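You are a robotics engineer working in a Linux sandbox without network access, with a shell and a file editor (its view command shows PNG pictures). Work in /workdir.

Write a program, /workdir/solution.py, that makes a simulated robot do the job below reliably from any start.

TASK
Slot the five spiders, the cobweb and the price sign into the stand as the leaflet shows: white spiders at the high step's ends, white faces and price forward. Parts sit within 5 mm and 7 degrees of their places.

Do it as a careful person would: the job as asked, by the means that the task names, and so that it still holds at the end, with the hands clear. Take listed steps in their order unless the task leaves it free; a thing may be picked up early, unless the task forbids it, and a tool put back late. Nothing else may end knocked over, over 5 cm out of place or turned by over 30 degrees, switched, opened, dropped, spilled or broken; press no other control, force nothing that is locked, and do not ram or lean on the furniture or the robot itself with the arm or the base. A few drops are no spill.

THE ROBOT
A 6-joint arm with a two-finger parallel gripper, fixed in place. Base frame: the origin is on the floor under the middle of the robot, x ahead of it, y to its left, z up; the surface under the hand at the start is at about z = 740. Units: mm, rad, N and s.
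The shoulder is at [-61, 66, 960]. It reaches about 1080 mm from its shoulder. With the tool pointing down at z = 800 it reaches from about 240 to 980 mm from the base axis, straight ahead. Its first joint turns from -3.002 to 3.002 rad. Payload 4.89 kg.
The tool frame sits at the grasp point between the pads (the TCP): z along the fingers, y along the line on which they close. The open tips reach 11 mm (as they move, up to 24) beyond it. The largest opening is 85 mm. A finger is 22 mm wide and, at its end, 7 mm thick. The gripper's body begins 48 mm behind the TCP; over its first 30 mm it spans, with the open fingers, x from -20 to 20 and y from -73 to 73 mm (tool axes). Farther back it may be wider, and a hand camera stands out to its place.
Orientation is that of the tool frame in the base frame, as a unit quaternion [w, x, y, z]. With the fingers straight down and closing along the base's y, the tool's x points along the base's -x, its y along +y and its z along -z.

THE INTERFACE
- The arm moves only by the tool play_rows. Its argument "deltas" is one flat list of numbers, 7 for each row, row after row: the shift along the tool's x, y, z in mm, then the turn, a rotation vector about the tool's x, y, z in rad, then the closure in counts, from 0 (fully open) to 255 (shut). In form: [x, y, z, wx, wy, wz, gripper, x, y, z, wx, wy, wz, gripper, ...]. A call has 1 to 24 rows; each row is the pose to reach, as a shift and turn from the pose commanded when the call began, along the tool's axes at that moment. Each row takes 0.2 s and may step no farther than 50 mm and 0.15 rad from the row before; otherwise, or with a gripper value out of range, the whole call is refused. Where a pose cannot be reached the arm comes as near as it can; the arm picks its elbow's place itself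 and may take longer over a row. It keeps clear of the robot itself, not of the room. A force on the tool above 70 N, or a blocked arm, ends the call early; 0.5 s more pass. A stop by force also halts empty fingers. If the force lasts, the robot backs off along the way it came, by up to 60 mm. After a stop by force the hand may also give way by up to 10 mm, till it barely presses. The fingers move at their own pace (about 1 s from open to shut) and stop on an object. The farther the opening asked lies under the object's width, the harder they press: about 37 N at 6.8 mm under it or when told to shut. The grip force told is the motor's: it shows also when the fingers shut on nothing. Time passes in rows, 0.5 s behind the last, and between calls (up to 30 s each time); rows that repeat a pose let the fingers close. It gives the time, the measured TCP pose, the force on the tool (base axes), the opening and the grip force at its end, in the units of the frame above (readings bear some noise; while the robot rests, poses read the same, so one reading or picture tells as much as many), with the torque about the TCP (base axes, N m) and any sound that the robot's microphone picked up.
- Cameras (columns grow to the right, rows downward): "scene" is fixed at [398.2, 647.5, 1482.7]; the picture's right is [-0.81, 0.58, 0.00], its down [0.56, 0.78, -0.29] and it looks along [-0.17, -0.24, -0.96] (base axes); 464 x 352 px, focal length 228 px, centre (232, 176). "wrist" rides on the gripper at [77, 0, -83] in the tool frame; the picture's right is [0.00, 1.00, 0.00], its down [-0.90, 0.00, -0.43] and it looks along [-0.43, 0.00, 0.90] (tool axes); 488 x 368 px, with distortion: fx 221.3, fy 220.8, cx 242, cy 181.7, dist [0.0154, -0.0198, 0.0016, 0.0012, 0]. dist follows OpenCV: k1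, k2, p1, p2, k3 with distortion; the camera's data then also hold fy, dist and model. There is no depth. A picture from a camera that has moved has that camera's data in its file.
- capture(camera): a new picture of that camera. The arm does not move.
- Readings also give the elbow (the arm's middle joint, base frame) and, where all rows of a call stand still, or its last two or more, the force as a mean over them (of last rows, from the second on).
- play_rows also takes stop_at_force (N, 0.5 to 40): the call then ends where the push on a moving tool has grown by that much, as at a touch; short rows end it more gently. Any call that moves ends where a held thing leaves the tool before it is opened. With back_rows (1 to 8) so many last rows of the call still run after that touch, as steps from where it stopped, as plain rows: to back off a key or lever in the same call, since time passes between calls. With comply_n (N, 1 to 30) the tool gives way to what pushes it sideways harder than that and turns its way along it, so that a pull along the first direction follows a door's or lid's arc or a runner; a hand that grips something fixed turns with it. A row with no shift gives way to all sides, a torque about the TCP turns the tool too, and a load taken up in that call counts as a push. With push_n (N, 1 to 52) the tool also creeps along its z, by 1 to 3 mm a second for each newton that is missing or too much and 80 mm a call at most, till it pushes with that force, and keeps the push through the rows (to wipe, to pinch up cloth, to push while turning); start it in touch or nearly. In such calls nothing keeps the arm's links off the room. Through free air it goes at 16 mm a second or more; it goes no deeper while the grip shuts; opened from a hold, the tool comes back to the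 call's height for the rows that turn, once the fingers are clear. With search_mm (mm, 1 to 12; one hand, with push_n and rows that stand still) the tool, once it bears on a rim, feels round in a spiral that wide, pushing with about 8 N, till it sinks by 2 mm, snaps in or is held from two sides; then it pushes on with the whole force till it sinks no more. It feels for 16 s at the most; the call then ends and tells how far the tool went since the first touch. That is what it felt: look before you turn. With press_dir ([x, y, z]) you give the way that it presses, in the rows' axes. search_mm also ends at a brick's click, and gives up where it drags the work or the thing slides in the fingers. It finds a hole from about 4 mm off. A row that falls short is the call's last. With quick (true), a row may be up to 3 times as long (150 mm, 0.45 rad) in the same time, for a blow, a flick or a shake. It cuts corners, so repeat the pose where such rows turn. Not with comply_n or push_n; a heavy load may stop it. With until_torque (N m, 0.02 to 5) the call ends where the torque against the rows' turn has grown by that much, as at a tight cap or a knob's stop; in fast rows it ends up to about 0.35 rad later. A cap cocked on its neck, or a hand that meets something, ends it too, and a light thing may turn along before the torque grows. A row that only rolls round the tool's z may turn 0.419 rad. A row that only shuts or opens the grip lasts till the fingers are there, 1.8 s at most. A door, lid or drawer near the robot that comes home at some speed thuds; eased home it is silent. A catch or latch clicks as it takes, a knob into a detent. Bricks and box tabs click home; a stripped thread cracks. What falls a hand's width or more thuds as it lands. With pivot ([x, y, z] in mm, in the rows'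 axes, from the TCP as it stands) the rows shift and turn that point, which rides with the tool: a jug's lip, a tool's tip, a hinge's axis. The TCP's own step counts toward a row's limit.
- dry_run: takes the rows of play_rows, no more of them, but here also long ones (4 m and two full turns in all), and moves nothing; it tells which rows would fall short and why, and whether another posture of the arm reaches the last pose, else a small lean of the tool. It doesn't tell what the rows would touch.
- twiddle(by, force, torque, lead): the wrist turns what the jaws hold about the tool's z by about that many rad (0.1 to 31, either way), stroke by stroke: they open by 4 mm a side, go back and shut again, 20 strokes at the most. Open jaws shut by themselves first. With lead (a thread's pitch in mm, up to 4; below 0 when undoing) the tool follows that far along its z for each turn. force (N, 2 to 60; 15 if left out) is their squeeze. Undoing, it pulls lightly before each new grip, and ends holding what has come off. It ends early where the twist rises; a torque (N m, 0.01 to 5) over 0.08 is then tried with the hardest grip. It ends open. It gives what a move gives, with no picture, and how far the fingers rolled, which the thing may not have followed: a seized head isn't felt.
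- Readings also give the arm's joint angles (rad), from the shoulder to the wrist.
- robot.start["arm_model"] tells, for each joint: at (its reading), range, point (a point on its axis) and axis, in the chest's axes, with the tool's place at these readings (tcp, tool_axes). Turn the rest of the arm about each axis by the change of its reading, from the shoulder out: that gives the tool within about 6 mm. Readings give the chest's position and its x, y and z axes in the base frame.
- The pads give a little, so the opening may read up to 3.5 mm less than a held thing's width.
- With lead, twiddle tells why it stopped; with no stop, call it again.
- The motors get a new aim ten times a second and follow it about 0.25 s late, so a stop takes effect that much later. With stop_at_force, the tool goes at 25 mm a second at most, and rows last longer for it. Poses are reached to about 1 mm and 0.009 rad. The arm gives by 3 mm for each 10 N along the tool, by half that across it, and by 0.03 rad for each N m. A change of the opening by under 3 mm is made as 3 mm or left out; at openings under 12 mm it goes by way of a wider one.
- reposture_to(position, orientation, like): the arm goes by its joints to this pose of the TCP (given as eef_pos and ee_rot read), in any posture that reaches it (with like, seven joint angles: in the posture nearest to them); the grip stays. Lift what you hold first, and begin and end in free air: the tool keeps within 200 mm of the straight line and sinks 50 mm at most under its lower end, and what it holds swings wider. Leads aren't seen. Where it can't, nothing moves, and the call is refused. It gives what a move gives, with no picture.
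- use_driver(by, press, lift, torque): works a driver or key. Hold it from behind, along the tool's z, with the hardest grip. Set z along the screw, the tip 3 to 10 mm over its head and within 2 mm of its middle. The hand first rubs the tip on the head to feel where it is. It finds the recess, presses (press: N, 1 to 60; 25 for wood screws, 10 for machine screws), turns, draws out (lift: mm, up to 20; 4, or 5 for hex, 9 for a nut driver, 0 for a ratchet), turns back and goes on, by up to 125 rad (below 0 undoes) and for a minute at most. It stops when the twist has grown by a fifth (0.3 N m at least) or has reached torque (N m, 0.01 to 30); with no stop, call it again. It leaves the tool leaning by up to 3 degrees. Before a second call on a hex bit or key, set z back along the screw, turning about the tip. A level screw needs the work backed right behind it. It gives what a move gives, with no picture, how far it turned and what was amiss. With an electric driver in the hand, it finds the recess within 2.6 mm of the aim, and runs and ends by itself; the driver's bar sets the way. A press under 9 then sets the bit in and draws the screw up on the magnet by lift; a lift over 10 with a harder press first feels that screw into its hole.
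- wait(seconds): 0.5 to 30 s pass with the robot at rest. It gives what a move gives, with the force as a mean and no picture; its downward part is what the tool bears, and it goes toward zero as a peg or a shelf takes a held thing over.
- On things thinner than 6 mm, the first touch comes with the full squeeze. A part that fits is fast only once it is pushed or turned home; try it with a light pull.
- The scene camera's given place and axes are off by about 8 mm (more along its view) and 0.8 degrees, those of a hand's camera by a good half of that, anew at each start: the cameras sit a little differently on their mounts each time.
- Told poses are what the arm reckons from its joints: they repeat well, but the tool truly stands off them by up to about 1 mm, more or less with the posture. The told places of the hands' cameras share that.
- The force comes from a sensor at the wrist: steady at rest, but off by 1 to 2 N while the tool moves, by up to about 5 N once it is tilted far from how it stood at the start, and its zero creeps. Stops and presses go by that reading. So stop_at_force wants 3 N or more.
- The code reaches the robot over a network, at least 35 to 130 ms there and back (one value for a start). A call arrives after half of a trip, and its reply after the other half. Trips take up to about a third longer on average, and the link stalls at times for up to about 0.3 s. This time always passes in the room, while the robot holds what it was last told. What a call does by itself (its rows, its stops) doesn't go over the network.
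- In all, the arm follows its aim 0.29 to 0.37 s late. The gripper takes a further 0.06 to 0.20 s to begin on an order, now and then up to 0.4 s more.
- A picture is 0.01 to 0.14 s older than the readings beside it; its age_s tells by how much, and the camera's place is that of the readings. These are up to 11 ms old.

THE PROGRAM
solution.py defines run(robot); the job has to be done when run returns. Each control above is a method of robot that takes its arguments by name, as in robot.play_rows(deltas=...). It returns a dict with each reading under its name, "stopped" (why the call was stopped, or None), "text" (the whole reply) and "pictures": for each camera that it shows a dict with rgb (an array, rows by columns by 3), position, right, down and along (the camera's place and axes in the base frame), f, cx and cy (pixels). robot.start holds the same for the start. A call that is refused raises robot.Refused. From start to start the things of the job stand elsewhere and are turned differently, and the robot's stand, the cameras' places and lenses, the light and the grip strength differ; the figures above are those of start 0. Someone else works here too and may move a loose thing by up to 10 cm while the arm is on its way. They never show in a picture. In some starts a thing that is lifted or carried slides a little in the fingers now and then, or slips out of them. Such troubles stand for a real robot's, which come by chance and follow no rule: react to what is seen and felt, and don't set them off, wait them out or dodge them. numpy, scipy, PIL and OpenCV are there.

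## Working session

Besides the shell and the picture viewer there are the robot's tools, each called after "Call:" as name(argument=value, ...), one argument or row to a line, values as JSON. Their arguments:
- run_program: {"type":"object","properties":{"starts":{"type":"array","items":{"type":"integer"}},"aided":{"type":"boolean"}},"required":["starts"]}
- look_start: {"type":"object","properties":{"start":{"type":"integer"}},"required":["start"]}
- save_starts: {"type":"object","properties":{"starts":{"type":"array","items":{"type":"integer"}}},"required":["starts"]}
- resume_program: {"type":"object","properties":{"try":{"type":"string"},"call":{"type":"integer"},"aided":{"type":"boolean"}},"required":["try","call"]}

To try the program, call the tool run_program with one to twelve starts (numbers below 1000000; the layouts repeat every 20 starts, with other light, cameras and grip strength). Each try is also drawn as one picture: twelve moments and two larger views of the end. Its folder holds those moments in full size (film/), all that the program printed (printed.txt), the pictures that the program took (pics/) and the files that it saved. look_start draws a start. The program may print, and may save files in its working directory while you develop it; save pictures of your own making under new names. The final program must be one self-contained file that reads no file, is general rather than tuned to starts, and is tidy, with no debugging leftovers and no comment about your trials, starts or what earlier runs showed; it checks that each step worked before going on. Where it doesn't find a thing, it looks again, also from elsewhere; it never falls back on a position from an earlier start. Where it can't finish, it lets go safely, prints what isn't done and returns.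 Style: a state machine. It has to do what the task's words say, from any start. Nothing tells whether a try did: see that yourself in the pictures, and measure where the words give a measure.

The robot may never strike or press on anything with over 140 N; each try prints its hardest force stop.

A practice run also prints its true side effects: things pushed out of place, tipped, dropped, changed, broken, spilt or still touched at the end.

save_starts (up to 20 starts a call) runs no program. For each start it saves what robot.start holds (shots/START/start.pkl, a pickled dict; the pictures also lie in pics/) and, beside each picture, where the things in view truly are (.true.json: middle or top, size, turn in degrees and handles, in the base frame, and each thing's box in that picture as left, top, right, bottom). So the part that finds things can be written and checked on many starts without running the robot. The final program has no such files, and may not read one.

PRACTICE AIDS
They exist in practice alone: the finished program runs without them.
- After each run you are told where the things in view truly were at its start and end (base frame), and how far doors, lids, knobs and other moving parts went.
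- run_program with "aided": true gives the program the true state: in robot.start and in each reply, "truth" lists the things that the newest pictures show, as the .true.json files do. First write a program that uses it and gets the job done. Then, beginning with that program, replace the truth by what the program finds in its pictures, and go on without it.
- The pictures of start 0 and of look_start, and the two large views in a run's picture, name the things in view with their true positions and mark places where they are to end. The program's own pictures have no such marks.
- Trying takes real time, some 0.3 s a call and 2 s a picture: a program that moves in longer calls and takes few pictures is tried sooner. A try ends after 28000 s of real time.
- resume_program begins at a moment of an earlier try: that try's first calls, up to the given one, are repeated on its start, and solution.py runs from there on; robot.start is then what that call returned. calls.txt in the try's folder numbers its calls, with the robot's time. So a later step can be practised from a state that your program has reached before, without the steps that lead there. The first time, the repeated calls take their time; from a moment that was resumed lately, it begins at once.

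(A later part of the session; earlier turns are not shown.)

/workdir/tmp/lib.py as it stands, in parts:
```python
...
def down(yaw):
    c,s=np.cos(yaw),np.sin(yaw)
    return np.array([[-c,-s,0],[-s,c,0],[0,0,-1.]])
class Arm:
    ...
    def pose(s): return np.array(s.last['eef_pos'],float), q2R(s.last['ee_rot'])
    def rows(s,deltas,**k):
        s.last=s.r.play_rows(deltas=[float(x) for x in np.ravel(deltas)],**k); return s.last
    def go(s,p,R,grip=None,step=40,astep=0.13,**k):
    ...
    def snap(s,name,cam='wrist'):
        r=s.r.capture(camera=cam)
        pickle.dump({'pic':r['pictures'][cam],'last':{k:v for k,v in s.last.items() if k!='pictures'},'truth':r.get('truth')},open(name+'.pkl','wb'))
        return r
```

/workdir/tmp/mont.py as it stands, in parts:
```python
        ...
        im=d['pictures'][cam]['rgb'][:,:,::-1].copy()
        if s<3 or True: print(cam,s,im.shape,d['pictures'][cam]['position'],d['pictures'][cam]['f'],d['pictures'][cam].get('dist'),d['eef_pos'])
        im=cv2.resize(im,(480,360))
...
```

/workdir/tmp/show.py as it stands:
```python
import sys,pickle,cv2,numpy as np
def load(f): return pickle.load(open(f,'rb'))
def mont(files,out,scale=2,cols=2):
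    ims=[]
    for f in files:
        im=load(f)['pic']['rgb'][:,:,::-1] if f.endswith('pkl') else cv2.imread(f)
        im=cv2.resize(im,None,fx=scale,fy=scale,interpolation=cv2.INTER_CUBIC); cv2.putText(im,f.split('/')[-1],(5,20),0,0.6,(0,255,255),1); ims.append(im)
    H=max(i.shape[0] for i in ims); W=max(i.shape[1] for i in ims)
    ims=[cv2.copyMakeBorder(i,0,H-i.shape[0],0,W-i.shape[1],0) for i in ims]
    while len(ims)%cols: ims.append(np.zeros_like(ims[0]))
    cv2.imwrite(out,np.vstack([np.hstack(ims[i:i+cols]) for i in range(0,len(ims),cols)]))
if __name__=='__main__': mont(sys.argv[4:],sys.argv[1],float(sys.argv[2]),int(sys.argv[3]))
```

View /workdir/tmp/a.png

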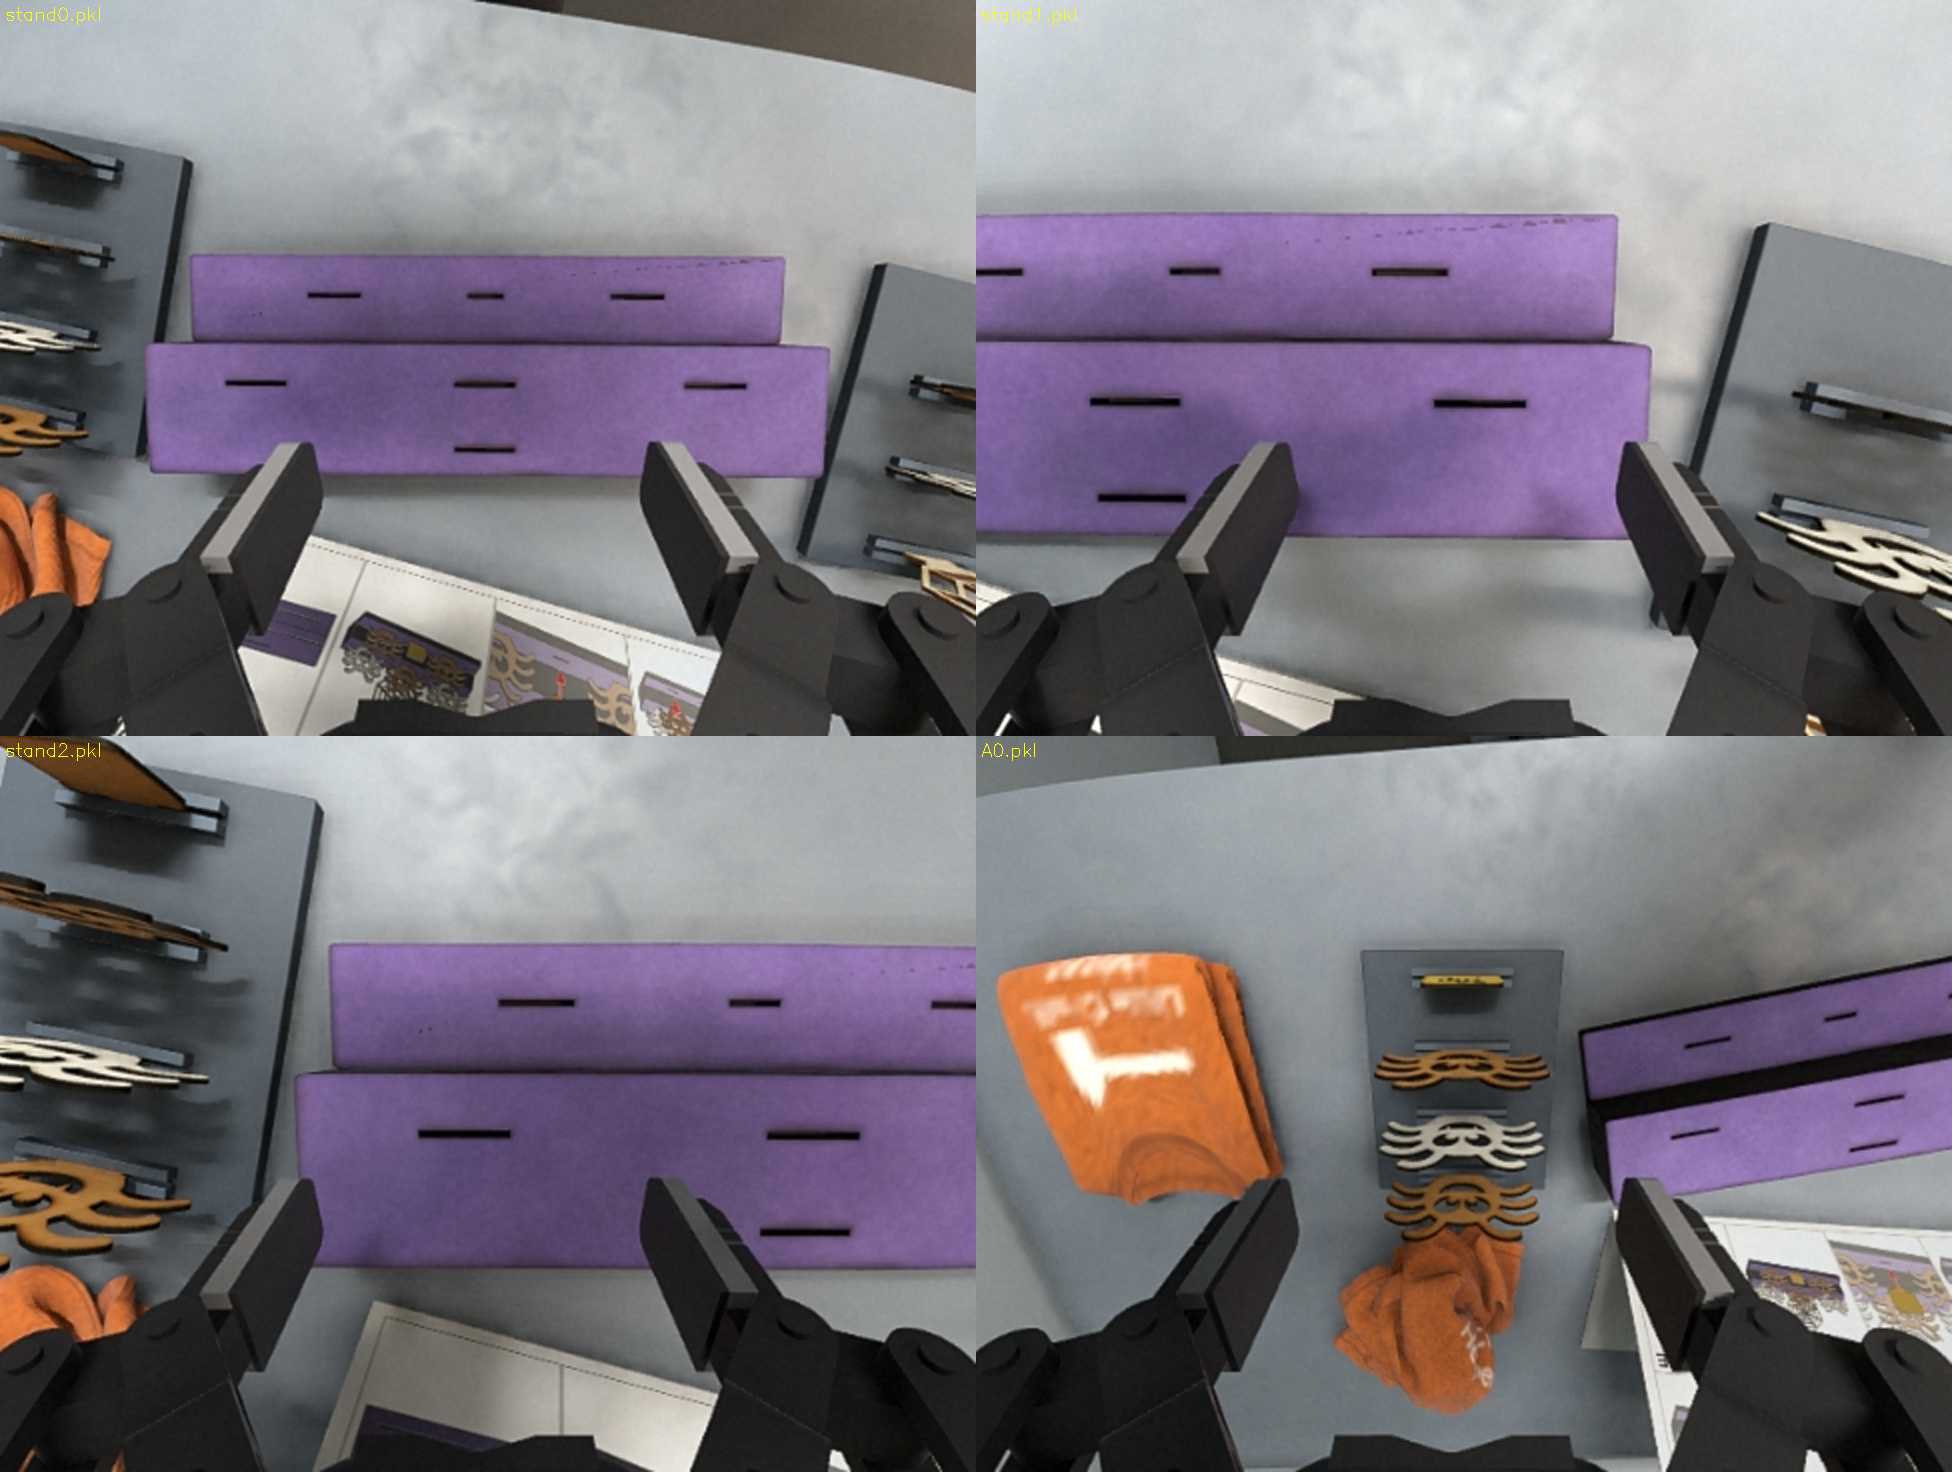

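View /workdir/tmp/b.png

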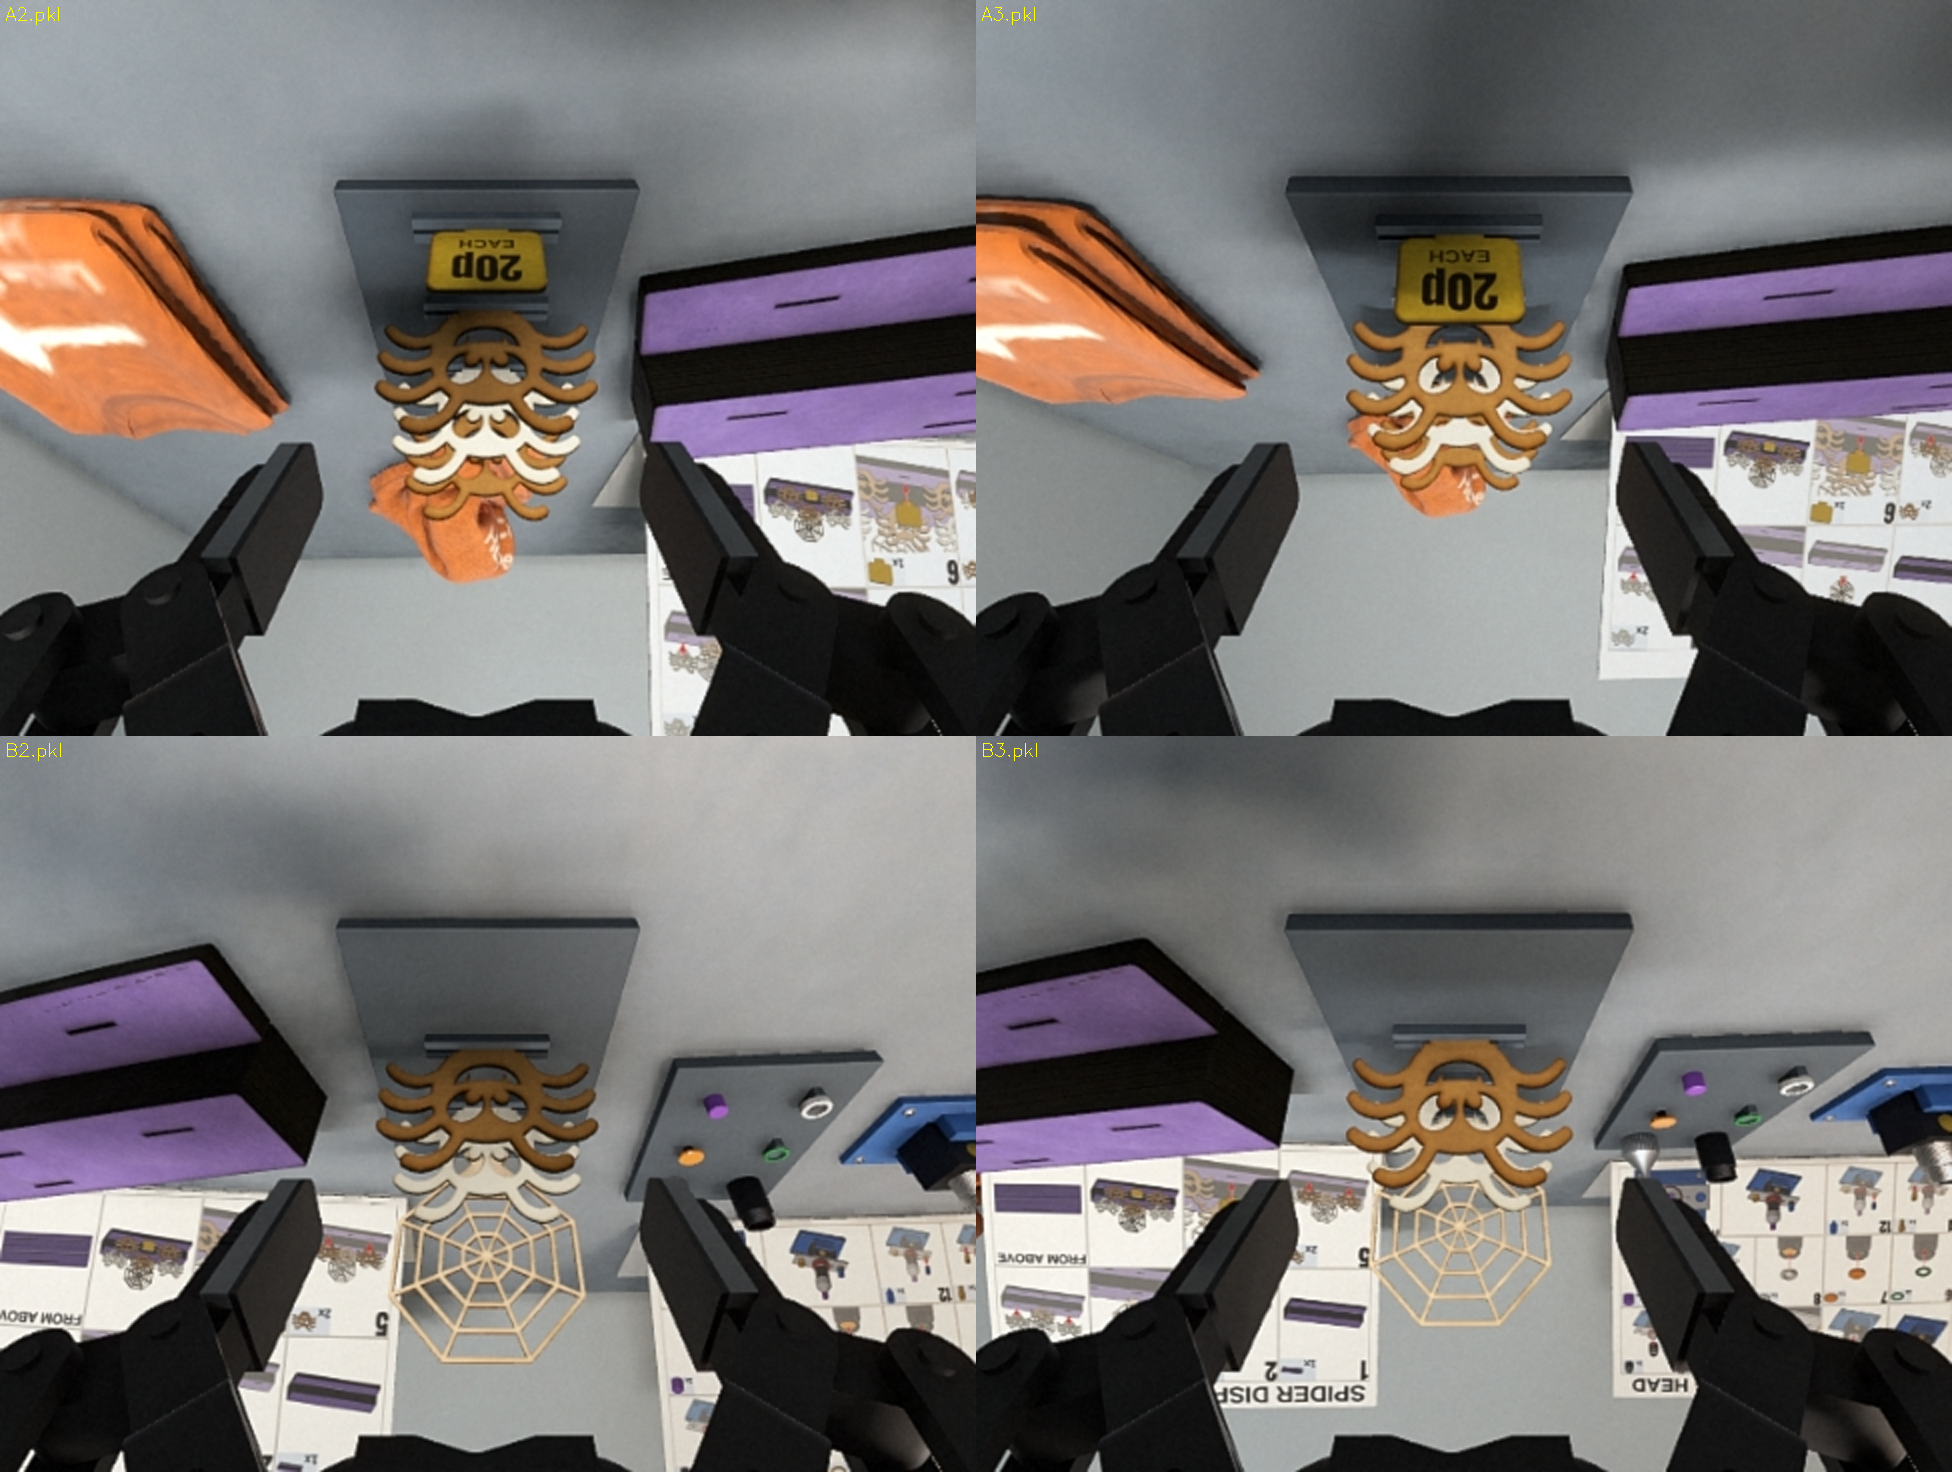

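```bash
cd /workdir; cat > tmp/geo.py <<'E'
import numpy as np, cv2, pickle
from scipy.spatial.transform import Rotation as Rot
from scipy.optimize import least_squares
def load(f): return pickle.load(open(f,'rb'))
class View:
    def __init__(s,pic,corr=np.zeros(6)):
        s.pic=pic; s.rgb=pic['rgb']
        C=np.column_stack([pic['right'],pic['down'],pic['along']]); u,_,vt=np.linalg.svd(C); s.C0=u@vt; s.p0=np.array(pic['position'],float)
        s.K=np.array([[pic['f'],0,pic['cx']],[0,pic.get('fy',pic['f']),pic['cy']],[0,0,1.]]); s.d=np.array(pic.get('dist',np.zeros(5)),float)
        s.set(corr)
    def set(s,corr):
        s.p=s.p0+s.C0@corr[:3]; s.C=s.C0@Rot.from_rotvec(corr[3:6]).as_matrix(); return s
    def proj(s,P):
        q=(np.asarray(P,float)-s.p)@s.C; x=q[...,0]/q[...,2]; y=q[...,1]/q[...,2]; r=x*x+y*y; k1,k2,p1,p2,k3=s.d
        g=1+r*(k1+r*(k2+r*k3))
        return np.stack([(x*g+2*p1*x*y+p2*(r+2*x*x))*s.K[0,0]+s.K[0,2],(y*g+p1*(r+2*y*y)+2*p2*x*y)*s.K[1,1]+s.K[1,2]],-1)
    def ray(s,uv):
        n=cv2.undistortPoints(np.asarray(uv,float).reshape(-1,1,2),s.K,s.d).reshape(-1,2)
        return np.column_stack([n,np.ones(len(n))])@s.C.T
    def onz(s,uv,z):
        r=s.ray(uv); return s.p+r*((z-s.p[2])/r[:,2])[:,None]
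    def rect(s,o,ex,ey,xr,yr,res):
        xs=np.arange(xr[0],xr[1],res); ys=np.arange(yr[1],yr[0],-res)
        P=np.array(o)+xs[None,:,None]*np.array(ex)+ys[:,None,None]*np.array(ey)
        uv=s.proj(P).astype(np.float32); return cv2.remap(s.rgb,uv[...,0],uv[...,1],cv2.INTER_CUBIC)
def axes(yaw):
    return np.array([np.cos(yaw),np.sin(yaw),0]),np.array([-np.sin(yaw),np.cos(yaw),0])
def grid(im,xr,yr,res,step=10):
    im=im.copy(); o=im.copy()
    for x in range(int(np.ceil(xr[0]/step))*step,int(xr[1]),step):
        c=int(round((x-xr[0])/res)); cv2.line(o,(c,0),(c,im.shape[0]),(0,255,255),1); cv2.putText(im,str(x),(c+1,10),0,0.35,(255,255,0),1)
    for y in range(int(np.ceil(yr[0]/step))*step,int(yr[1]),step):
        c=int(round((yr[1]-y)/res)); cv2.line(o,(0,c),(im.shape[1],c),(0,255,255),1); cv2.putText(im,str(y),(1,c-1),0,0.35,(255,255,0),1)
    return cv2.addWeighted(im,0.75,o,0.25,0)
E
cat > tmp/t1.py <<'E'
from geo import *
R='../runs/003_start16/'
S0=np.array([[0,55,64],[0,15,64],[-140,15,64],[140,15,64],[-105,-41,32],[105,-41,32],[0,-41,32.]])
def world(S,q):
    X,Y=axes(q[2]); return np.array([q[0],q[1],740])+S[:,:1]*X+S[:,1:2]*Y+S[:,2:]*np.array([0,0,1])
q0=np.array([313,383,np.radians(-36)])
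obs=[]
for n in ['stand0','stand1','stand2','A0','A1','A2','A3','B0','B1','B2','B3']:
    v=View(load(R+n+'.pkl')['pic']); im=v.rgb.astype(np.float32)
    b=im[...,2]; bg=cv2.morphologyEx(b,cv2.MORPH_CLOSE,np.ones((9,9))); dk=np.clip(1-b/bg,0,1)
    nl,lab,st,cen=cv2.connectedComponentsWithStats((dk>0.35).astype(np.uint8))
    uv=v.proj(world(S0,q0))
    for k in range(7):
        d=np.linalg.norm(cen-uv[k],axis=1); d[st[:,4]<10]=99; j=d.argmin()
        if d[j]<8 and 25<uv[k,0]<463 and 10<uv[k,1]<260:
            m=cv2.dilate((lab==j).astype(np.uint8),np.ones((3,3)))>0
            yy,xx=np.nonzero(m); w=np.clip(dk[m]-0.08,0,1)
            P=v.onz(np.column_stack([xx,yy]),740+S0[k,2]); X,Y=axes(q0[2])
            dist=np.linalg.norm(P-v.p,axis=1); dep=(P-v.p)@v.C[:,2]; area=dep**3/(221**2*(v.p[2]-740-S0[k,2]))
            w2=w*area; c=(P*w2[:,None]).sum(0)/w2.sum()
            L=np.sqrt(12*(((P-c)@X)**2*w2).sum()/w2.sum())
            print(n,k,np.round([(c[:2]-q0[:2])@X[:2],(c[:2]-q0[:2])@Y[:2]],1),round(L,1),round(w2.sum()/L/w.max(),2),round(w.max(),2))
            if abs(L-(25 if k==6 else 37))<3: obs.append((v,k,v.proj(c)))
def res(x):
    S=S0.copy(); S[0,1]=x[9]; S[2,0]=-x[10]; S[3,0]=x[10]; S[4,0]=-x[11]; S[5,0]=x[11]; S[4:,1]=x[12]; S[4:,2]=x[13]; S[:4,2]=x[14]
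    W=world(S,x[6:9]); return np.concatenate([v.set(x[:6]).proj(W[k])-u for v,k,u in obs]+[x[:3]/30,x[3:6]*10])
r=least_squares(res,np.r_[np.zeros(6),q0,55,140,105,-41,32,64],loss='soft_l1',f_scale=0.3)
np.set_printoptions(suppress=True,precision=3,linewidth=150); print(r.x,np.degrees(r.x[[3,4,5,8]])); print(r.fun.round(2))
np.save('corr16.npy',r.x[:6])
E
cd tmp; python3 t1.py
```

```text
stand0 0 [-0.2 52.4] 36.9 3.46 0.81
stand0 1 [-0.2 12.2] 36.8 3.6 0.86
stand0 2 [-139.    12.9] 37.2 3.48 0.82
stand0 3 [138.4  11.7] 36.7 3.22 0.85
stand0 4 [-102.   -43.1] 35.3 3.64 0.82
stand0 5 [101.  -43.7] 35.9 3.31 0.77
stand0 6 [ -0.4 -43.5] 24.2 3.66 0.77
stand1 0 [ 1.3 53.6] 36.7 3.22 0.9
stand1 1 [ 1.3 13.5] 36.7 3.02 0.9
stand1 2 [-137.6   14.2] 37.3 2.98 0.91
stand1 4 [-106.5  -41.5] 35.4 3.07 0.84
stand1 6 [ -6.9 -41.9] 23.4 2.95 0.88
stand2 0 [-1.4 52.9] 37.1 3.08 0.92
stand2 1 [-1.7 12.4] 37.2 3.22 0.9
stand2 3 [138.1  11.9] 37.0 3.1 0.92
stand2 5 [106.  -43.4] 35.6 2.89 0.9
stand2 6 [  5.9 -43.1] 23.6 3.15 0.89
A0 0 [-2.7 50.8] 36.8 3.85 0.69
A0 1 [-2.7 10.8] 35.6 4.03 0.73
A0 3 [136.8  10.2] 36.8 3.49 0.71
A0 5 [109.1 -50.7] 36.6 3.57 0.73
A0 6 [  7.4 -50.5] 24.5 3.97 0.75
A1 3 [135.8  10.7] 37.1 3.31 0.84
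A1 5 [109.6 -45.9] 35.9 3.13 0.76
A1 6 [  6.9 -45.6] 24.2 3.56 0.77
A2 3 [137.9   9.2] 36.5 3.99 0.56
A3 3 [145.6   6.7] 14.8 4.59 0.42
B0 0 [ 0.2 52.6] 36.4 3.8 0.72
B0 1 [ 0.4 12.7] 35.2 3.75 0.75
B0 2 [-136.8   13.3] 37.3 3.61 0.73
B0 4 [-114.8  -44. ] 35.4 3.47 0.77
B0 6 [-13.1 -44.4] 23.5 3.57 0.76
B1 2 [-136.3   13.4] 37.1 3.44 0.82
B1 4 [-113.4  -39.5] 35.5 3.63 0.76
B2 0 [-0.2 52.7] 36.6 3.78 0.59
B2 2 [-137.3   13.4] 37.3 3.73 0.66
B3 0 [ 1.2 53.3] 37.5 4.34 0.5
B3 2 [-137.6   13.8] 36.7 4.26 0.53
[  0.637  -0.93    1.952  -0.008  -0.003   0.004 311.927 381.637  -0.636  54.882 137.749 105.078 -40.884  19.123  64.263] [ -0.448  -0.163   0.209 -36.454]
[-0.22 -0.04 -0.06  0.05  0.12 -0.04 -0.1  -0.04 -0.01  0.08  0.08 -0.03  0.02  0.07 -0.1  -0.01 -0.16 -0.05  0.17 -0.19  0.02 -0.05 -0.18  0.
 -0.14 -0.02 -0.03  0.15  0.21  0.06 -0.07 -0.07 -0.04  0.11 -0.21  0.    0.05  0.03  0.52 -0.18 -0.08 -0.06  0.14  0.01  0.13 -0.05 -0.23 -0.03
 -0.36  0.14  0.85  0.01  0.08  0.02  0.1   0.03  0.45 -0.09 -0.27  0.   -0.06 -0.02  0.47 -0.05 -0.11  0.09 -0.08  0.09  0.28  0.22  0.11 -0.17
 -0.16  0.03  0.02 -0.03  0.07 -0.08 -0.03  0.04]
```

```bash
cd /workdir/tmp; cat > t2.py <<'E'
from geo import *
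R='../runs/003_start16/'; corr=np.load('corr16.npy')
X,Y=axes(np.radians(-48)); Z=np.array([0,0,1.])
ims=[]
for n,c,xr,yr in [('B3',[52,608],(-75,75),(-10,140)),('A3',[468,101],(-75,75),(-10,140))]:
    v=View(load(R+n+'.pkl')['pic'],corr); o=np.array([c[0],c[1],753.])-1.5*Y
    ims.append(grid(v.rect(o,X,Z,xr,yr,0.16),xr,yr,0.16))
cv2.imwrite('a.png',np.hstack(ims)[:,:,::-1])
E
python3 t2.py
```

```text
(no output)
```

View /workdir/tmp/a.png

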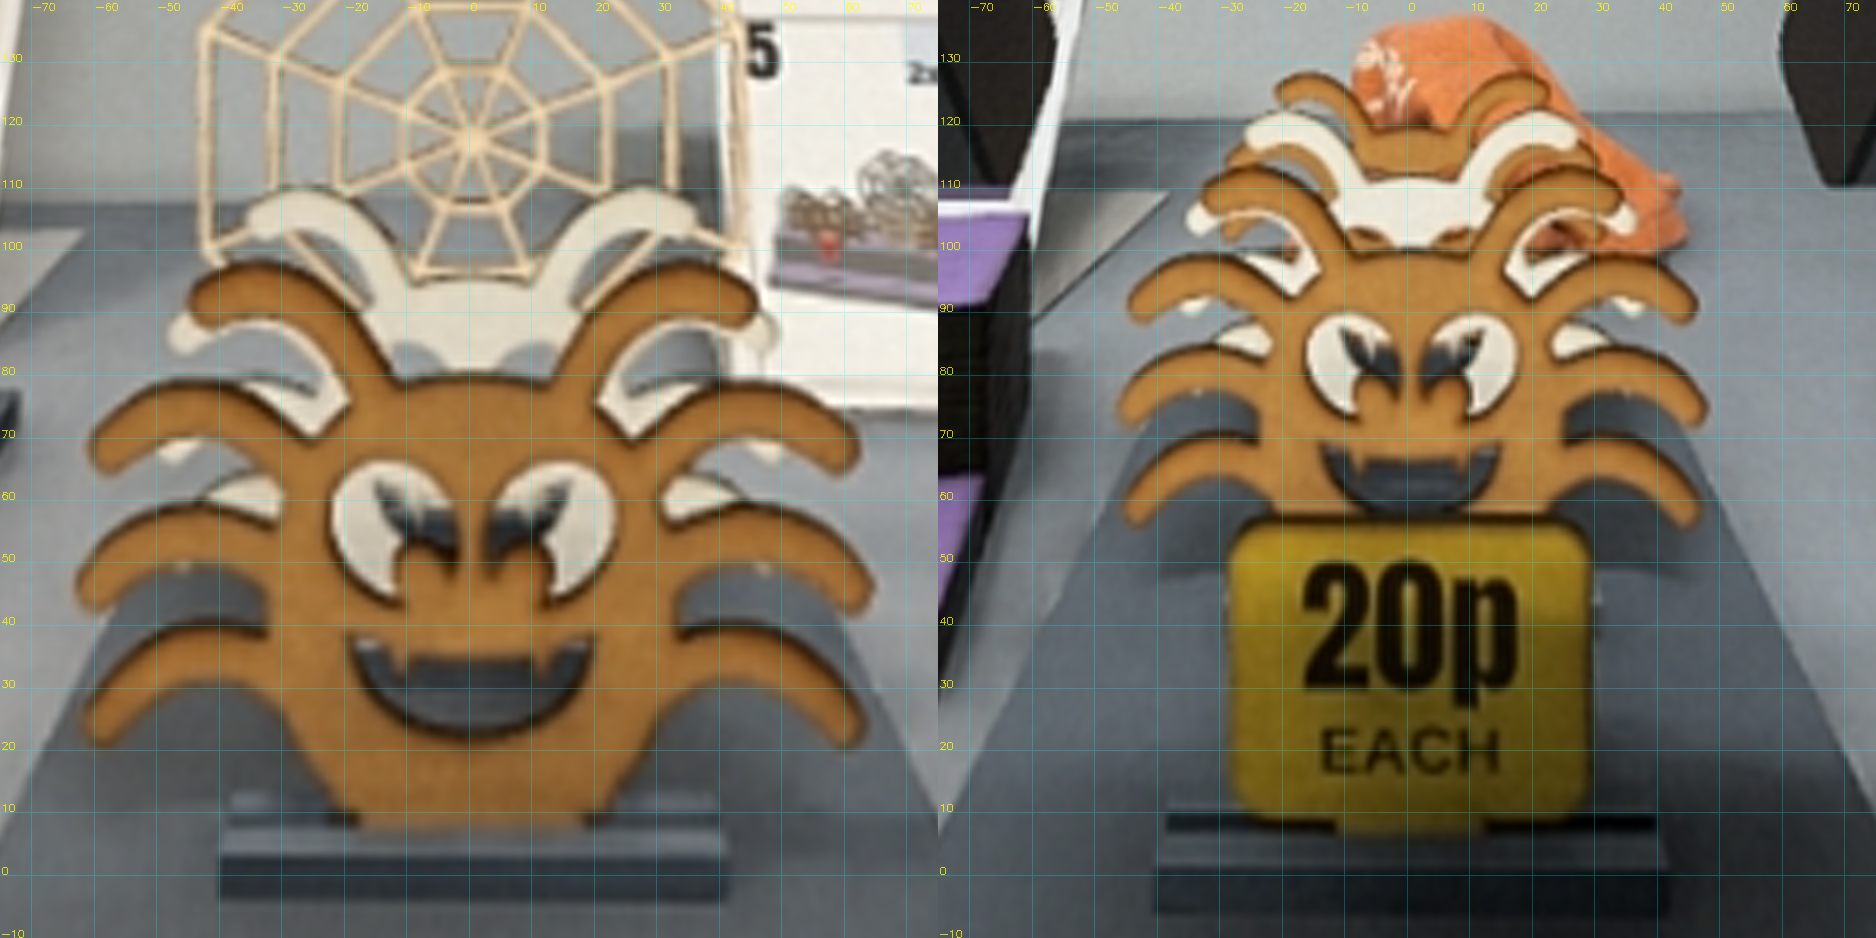

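```bash
cd /workdir; cat tmp/lib.py > solution.py; cat >> solution.py <<'E'
def frame(c,yaw):
    y=np.radians(yaw); X=np.array([np.cos(y),np.sin(y),0]); Y=np.array([-np.sin(y),np.cos(y),0])
    return lambda x,yy,z: np.array([c[0],c[1],740.])+X*x+Y*yy+np.array([0,0,z])
def rep(a,tag,p=None,R=None):
    l=a.last; p0,R0=a.pose()
    print(tag,l['eef_pos'],'err',None if p is None else (p0-p).round(2),None if R is None else Rot.from_matrix(R0@R.T).as_rotvec().round(4),'F',l['wrist_force'],'T',l['torque'],'gap',l['finger_gap'],l['gripper_force'],l['stopped'])
def run(robot):
    a=Arm(robot)
    sc=robot.start['pictures']['scene']
    c=sc['position']+sc['along']*250+sc['down']*-70
    for g in [100,170,200,215,225,235,255]:
        a.rows([0]*6+[g]); rep(a,f'g{g}')
    a.grip=245
    a.go([a.pose()[0][0],a.pose()[0][1],1150],down(0.5))
    h=np.array([sc['along'][0],sc['along'][1],0]); h/=np.linalg.norm(h); yaw=np.arctan2(-h[1],-h[0])
    p=sc['position']+h*230+np.array([0,0,-260])
    for i,dy in enumerate([0,np.pi/2]):
        a.go(p,down(yaw+dy)); a.snap(f'grip{i}','scene'); rep(a,'show')
    a.snap('closed')
    B=frame([140,687],-48); R=down(np.radians(-48))
    p=B(0,1,13+165-22+24)
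    a.go(p+[0,0,100],R,grip=160); a.snap('pre0')
    for k in range(2): a.go(p+[0,0,40],R); rep(a,'pre',p+[0,0,40],R)
    a.go(p,R,step=10); rep(a,'at',p,R); a.snap('at')
    a.grip=255; a.rows([0]*6+[255]); rep(a,'shut',p,R); a.snap('shut')
    for i in range(4):
        a.go(p+[0,0,3*i+3],R); rep(a,'lift',p+[0,0,3*i+3],R)
    a.go(p+[0,0,130],R); rep(a,'up'); r=a.snap('held'); print([t for t in r['truth'] if 'cobweb cut' in t['name']])
    p=sc['position']+h*230+np.array([0,0,-140])
    a.go(p+[0,0,-150],down(yaw+np.pi/2-np.pi));
    a.go(p,down(yaw+np.pi/2-np.pi)); a.snap('web','scene'); rep(a,'show')
    S=frame([311.927,381.637],-36.454); R=down(np.radians(-36.454))
    p=S(0,54.88,64.26+165-22+24)
    a.go(p+[0,0,100],R)
    a.go(S(0,75,64.26+165-22+24+10),R); a.snap('side'); a.go(p+[0,0,10],R)
    for k in range(2): a.go(p+[0,0,4],R); rep(a,'above',p+[0,0,4],R)
    r=a.snap('above'); print([t for t in r['truth'] if 'cobweb cut' in t['name']])
    for z in [1,-1,-3,-5,-7,-9,-11,-13]:
        a.go(p+[0,0,z],R,stop_at_force=3); rep(a,f'z{z}',p+[0,0,z],R)
        if a.last['stopped']: print(a.last['text']); break
    a.snap('in')
E
```

```text
(no output)
```

Call:
run_program(
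  starts=[16],
  aided=true,
)

```text
start 16: the program ran to its end; ended at 40 s after 46 calls; force stops 0; side effects: none; picture: runs/004_start16/film.png
truly, at the start (base frame, mm): stepped display stand middle [313.0, 383.0, 772.0], turned -36.0 degrees; brown display spider middle [52.0, 608.0, 803.0], turned -48.0 degrees; brown display spider middle [513.0, 141.0, 803.0], turned -48.0 degrees; brown display spider middle [602.0, 220.0, 803.0], turned -48.0 degrees; white display spider middle [97.0, 648.0, 803.0], turned -48.0 degrees; white display spider middle [557.0, 180.0, 803.0], turned -48.0 degrees; cobweb cutout middle [140.0, 687.0, 836.0], turned -48.0 degrees; price sign middle [468.0, 101.0, 782.0], turned -48.0 degrees; spider leaflet middle [486.0, 591.0, 873.0], turned -53.0 degrees; spider and price board middle [535.0, 160.0, 751.0], turned -48.0 degrees; spider and cobweb board middle [75.0, 628.0, 751.0], turned -48.0 degrees
truly, at the end (base frame, mm): stepped display stand middle [313.0, 383.0, 772.0], turned -36.0 degrees; brown display spider middle [52.0, 608.0, 803.0], turned -48.0 degrees; brown display spider middle [513.0, 141.0, 803.0], turned -48.0 degrees; brown display spider middle [602.0, 220.0, 803.0], turned -48.0 degrees; white display spider middle [97.0, 648.0, 803.0], turned -48.0 degrees; white display spider middle [557.0, 180.0, 803.0], turned -48.0 degrees; cobweb cutout middle [140.0, 687.0, 836.0], turned -48.0 degrees; price sign middle [468.0, 101.0, 782.0], turned -48.0 degrees; spider and cobweb board middle [75.0, 628.0, 751.0], turned -48.0 degrees; spider leaflet middle [486.0, 591.0, 873.0], turned -53.0 degrees; dust cap middle [-18.0, 774.0, 760.0], turned -45.0 degrees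; focus lens middle [28.0, 820.0, 763.0], turned -45.0 degrees; air nozzle middle [74.0, 866.0, 775.0], turned -45.0 degrees
02] gap 0.0 23.8 None
lift [197.4, 586.0, 1104.1] err [  56.66 -101.67  181.1 ] [ 0.005  -0.0256 -1.2583] F [0.2, -0.2, 0.2] T [0.03, 0.04, 0.02] gap 0.0 22.8 None
lift [196.3, 588.4, 1102.0] err [ 55.56 -99.27 176.  ] [ 0.0041 -0.0276 -1.261 ] F [0.0, 0.1, 0.0] T [0.0, 0.0, 0.01] gap 0.0 23.1 None
lift [194.1, 590.5, 1099.9] err [ 53.36 -97.17 170.9 ] [ 0.0041 -0.0276 -1.2493] F [-0.1, -0.1, -0.1] T [0.03, -0.03, 0.02] gap 0.0 24.1 None
lift [192.5, 591.5, 1097.8] err [ 51.76 -96.17 165.8 ] [ 0.0065 -0.0379 -1.2403] F [-0.2, 0.3, -0.1] T [-0.04, -0.03, 0.02] gap 0.0 22.9 None
up [190.2, 593.7, 1096.9] err None None F [-0.1, -0.2, 0.0] T [0.04, -0.01, 0.0] gap 0.0 23.6 None
[{'name': 'cobweb cutout', 'centre': [140.0, 687.0, 836.0], 'size': [133.0, 165.0, 3.0], 'yaw': -48.0, 'tilt': 92, 'foot_top_z': [753.0, 918.0]}]
show [189.7, 593.1, 1099.1] err None None F [-0.1, -0.1, -0.2] T [0.01, -0.01, 0.0] gap 0.0 23.7 None
above [188.8, 591.1, 1097.1] err [-155.74  165.32  121.84] [ 0.0147 -0.0531 -1.4345] F [0.1, 0.4, -0.7] T [-0.06, 0.0, 0.01] gap 0.0 23.7 None
above [189.4, 590.8, 1096.3] err [-155.14  165.02  121.04] [ 0.0147 -0.0531 -1.4345] F [-0.2, 0.1, 0.0] T [-0.03, -0.02, 0.01] gap 0.0 23.5 None
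[{'name': 'cobweb cutout', 'centre': [140.0, 687.0, 836.0], 'size': [133.0, 165.0, 3.0], 'yaw': -48.0, 'tilt': 92, 'foot_top_z': [753.0, 918.0]}]
z1 [188.9, 590.0, 1095.2] err [-155.64  164.22  122.94] [ 0.0147 -0.0531 -1.4345] F [-0.1, 0.0, 0.0] T [-0.01, 0.0, 0.03] gap 0.0 23.2 None
z-1 [188.8, 590.1, 1095.2] err [-155.74  164.32  124.94] [ 0.0161 -0.0628 -1.4333] F [-0.1, 0.3, -0.1] T [-0.04, -0.01, 0.0] gap 0.0 23.0 None
z-3 [188.9, 590.1, 1094.1] err [-155.64  164.32  125.84] [ 0.0161 -0.0628 -1.4333] F [0.2, 0.4, -0.1] T [-0.05, 0.04, 0.0] gap 0.0 22.8 None
z-5 [188.3, 589.3, 1093.2] err [-156.24  163.52  126.94] [ 0.0161 -0.0628 -1.4333] F [0.1, 0.1, -0.5] T [-0.01, 0.01, 0.02] gap 0.0 23.7 None
z-7 [188.2, 589.4, 1093.2] err [-156.34  163.62  128.94] [ 0.0189 -0.0751 -1.4242] F [-0.1, 0.0, 0.0] T [0.0, -0.01, 0.02] gap 0.0 23.6 None
z-9 [188.9, 587.9, 1092.2] err [-155.64  162.12  129.94] [ 0.0175 -0.0723 -1.4243] F [-0.4, -0.2, 0.0] T [0.03, -0.05, 0.02] gap 0.0 23.5 None
z-11 [188.6, 587.8, 1091.0] err [-155.94  162.02  130.74] [ 0.0175 -0.0723 -1.4243] F [-0.2, -0.1, 0.0] T [0.02, -0.02, 0.01] gap 0.0 23.5 None
z-13 [188.1, 586.8, 1091.0] err [-156.44  161.02  132.74] [ 0.0175 -0.0723 -1.4243] F [0.1, -0.2, 0.4] T [0.04, 0.04, 0.0] gap 0.0 22.9 None
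```

```bash
cd /workdir; R=runs/004_start16; cut -c1-200 $R/printed.txt | head -16; python3 - <<'E'
import pickle
for n in ['grip0','grip1','pre0','at']:
    print(pickle.load(open(f'runs/004_start16/{n}.pkl','rb'))['last']['text'])
E
python3 tmp/show.py tmp/a.png 2 2 $R/grip{0,1}.pkl $R/closed.pkl $R/film/11*
```

```text
g100 [333.3, 405.5, 1033.9] err None None F [-0.1, 0.1, 0.2] T [-0.01, -0.01, 0.0] gap 52.5 0.0 None
g170 [333.3, 405.5, 1033.9] err None None F [0.1, 0.1, 0.1] T [-0.02, 0.02, 0.0] gap 28.3 0.0 None
g200 [333.3, 405.5, 1033.9] err None None F [0.0, 0.0, 0.1] T [0.0, 0.0, -0.01] gap 18.5 0.1 None
g215 [333.3, 405.5, 1033.9] err None None F [-0.2, 0.2, 0.2] T [-0.03, -0.03, -0.01] gap 13.2 0.1 None
g225 [333.3, 405.5, 1033.9] err None None F [-0.2, 0.1, -0.1] T [-0.01, -0.03, 0.0] gap 10.5 0.2 None
g235 [333.3, 405.5, 1033.9] err None None F [0.1, 0.1, 0.0] T [-0.01, 0.01, 0.0] gap 7.6 0.0 None
g255 [333.3, 405.5, 1033.9] err None None F [-0.3, 0.2, -0.1] T [-0.04, -0.03, 0.0] gap 0.0 22.7 None
show [286.5, 444.2, 1223.5] err None None F [0.1, 0.5, 0.0] T [-0.05, 0.02, -0.01] gap 4.0 0.1 None
show [286.9, 444.8, 1223.3] err None None F [0.0, 0.1, -0.4] T [-0.01, 0.02, 0.02] gap 4.0 0.1 None
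pre [204.3, 580.1, 1110.2] err [  63.56 -107.57  150.2 ] [ 0.0033 -0.0085 -1.2772] F [0.1, -0.2, 0.4] T [0.03, 0.01, 0.02] gap 31.9 0.0 None
pre [201.8, 582.6, 1108.3] err [  61.06 -105.07  148.3 ] [ 0.0046 -0.0161 -1.2772] F [0.0, -0.1, 0.0] T [0.02, 0.0, 0.01] gap 31.9 0.1 None
at [200.6, 584.6, 1106.2] err [  59.86 -103.07  186.2 ] [ 0.0037 -0.018  -1.2682] F [0.3, 0.1, -0.2] T [-0.02, 0.05, 0.02] gap 31.9 0.0 None
shut [200.5, 584.5, 1106.2] err [  59.76 -103.17  186.2 ] [ 0.0046 -0.0161 -1.2682] F [0.2, 0.1, -0.1] T [0.0, 0.02, 0.02] gap 0.0 23.8 None
lift [197.4, 586.0, 1104.1] err [  56.66 -101.67  181.1 ] [ 0.005  -0.0256 -1.2583] F [0.2, -0.2, 0.2] T [0.03, 0.04, 0.02] gap 0.0 22.8 None
lift [196.3, 588.4, 1102.0] err [ 55.56 -99.27 176.  ] [ 0.0041 -0.0276 -1.261 ] F [0.0, 0.1, 0.0] T [0.0, 0.0, 0.01] gap 0.0 23.1 None
lift [194.1, 590.5, 1099.9] err [ 53.36 -97.17 170.9 ] [ 0.0041 -0.0276 -1.2493] F [-0.1, -0.1, -0.1] T [0.03, -0.03, 0.02] gap 0.0 24.1 None
clock: 11.8
eef_pos: [286.5, 444.2, 1223.5]
ee_rot: [-0.001, -0.509, 0.861, 0.003]
wrist_force: [0.1, 0.5, 0.0]
torque: [-0.05, 0.02, -0.01]
finger_gap: 4.0
gripper_force: 0.1
joint angles: [0.824, -0.009, 0.0, 1.374, 1.365, 1.566, -0.244]
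elbow: [52.1, 2.0, 1384.9]
joints allow a turn about the tool's z of: [3.316, -2.793]
chest position: [-0.0, 0.0, 959.9]
chest axes: [[1.0, 0.0, 0.0], [0.0, 1.0, 0.0], [0.0, 0.0, 1.0]]
clock: 15.1
eef_pos: [286.9, 444.8, 1223.3]
ee_rot: [0.001, 0.969, -0.247, 0.001]
wrist_force: [0.0, 0.1, -0.4]
torque: [-0.01, 0.02, 0.02]
finger_gap: 4.0
gripper_force: 0.1
joint angles: [0.829, -0.005, 0.0, 1.368, 1.363, 1.573, -1.813]
elbow: [53.0, 3.1, 1385.0]
joints allow a turn about the tool's z of: [4.712, -1.222]
chest position: [-0.0, 0.0, 959.9]
chest axes: [[1.0, 0.0, 0.0], [0.0, 1.0, 0.0], [0.0, 0.0, 1.0]]
clock: 18.5
eef_pos: [206.6, 578.8, 1112.3]
ee_rot: [0.003, 0.873, 0.488, 0.003]
wrist_force: [-0.3, 0.2, 0.1]
torque: [-0.03, -0.03, 0.0]
finger_gap: 31.9
gripper_force: 0.3
joint angles: [1.1, 0.215, 0.0, 1.408, 1.625, 1.58, -3.061]
elbow: [95.0, 84.2, 1375.0]
out of reach, approached as far as the arm can: row 13 (row 13: joint 6 at its end (1 is at the shoulder); short by 15.0 mm and 0.14 rad)
joints allow a turn about the tool's z of: [6.109, 0.0]
chest position: [-0.0, 0.0, 959.9]
chest axes: [[1.0, 0.0, 0.0], [0.0, 1.0, 0.0], [0.0, 0.0, 1.0]]
clock: 21.1
eef_pos: [200.6, 584.6, 1106.2]
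ee_rot: [0.007, 0.869, 0.495, 0.005]
wrist_force: [0.3, 0.1, -0.2]
torque: [-0.02, 0.05, 0.02]
finger_gap: 31.9
gripper_force: 0.0
joint angles: [1.117, 0.227, 0.0, 1.41, 1.637, 1.588, -3.06]
elbow: [95.9, 89.1, 1374.1]
out of reach, approached as far as the arm can: row 1 (row 1: joint 6 at its end (1 is at the shoulder); short by 7.0 mm and 0.052 rad)
joints allow a turn about the tool's z of: [6.109, 0.0]
chest position: [-0.0, 0.0, 959.9]
chest axes: [[1.0, 0.0, 0.0], [0.0, 1.0, 0.0], [0.0, 0.0, 1.0]]
```

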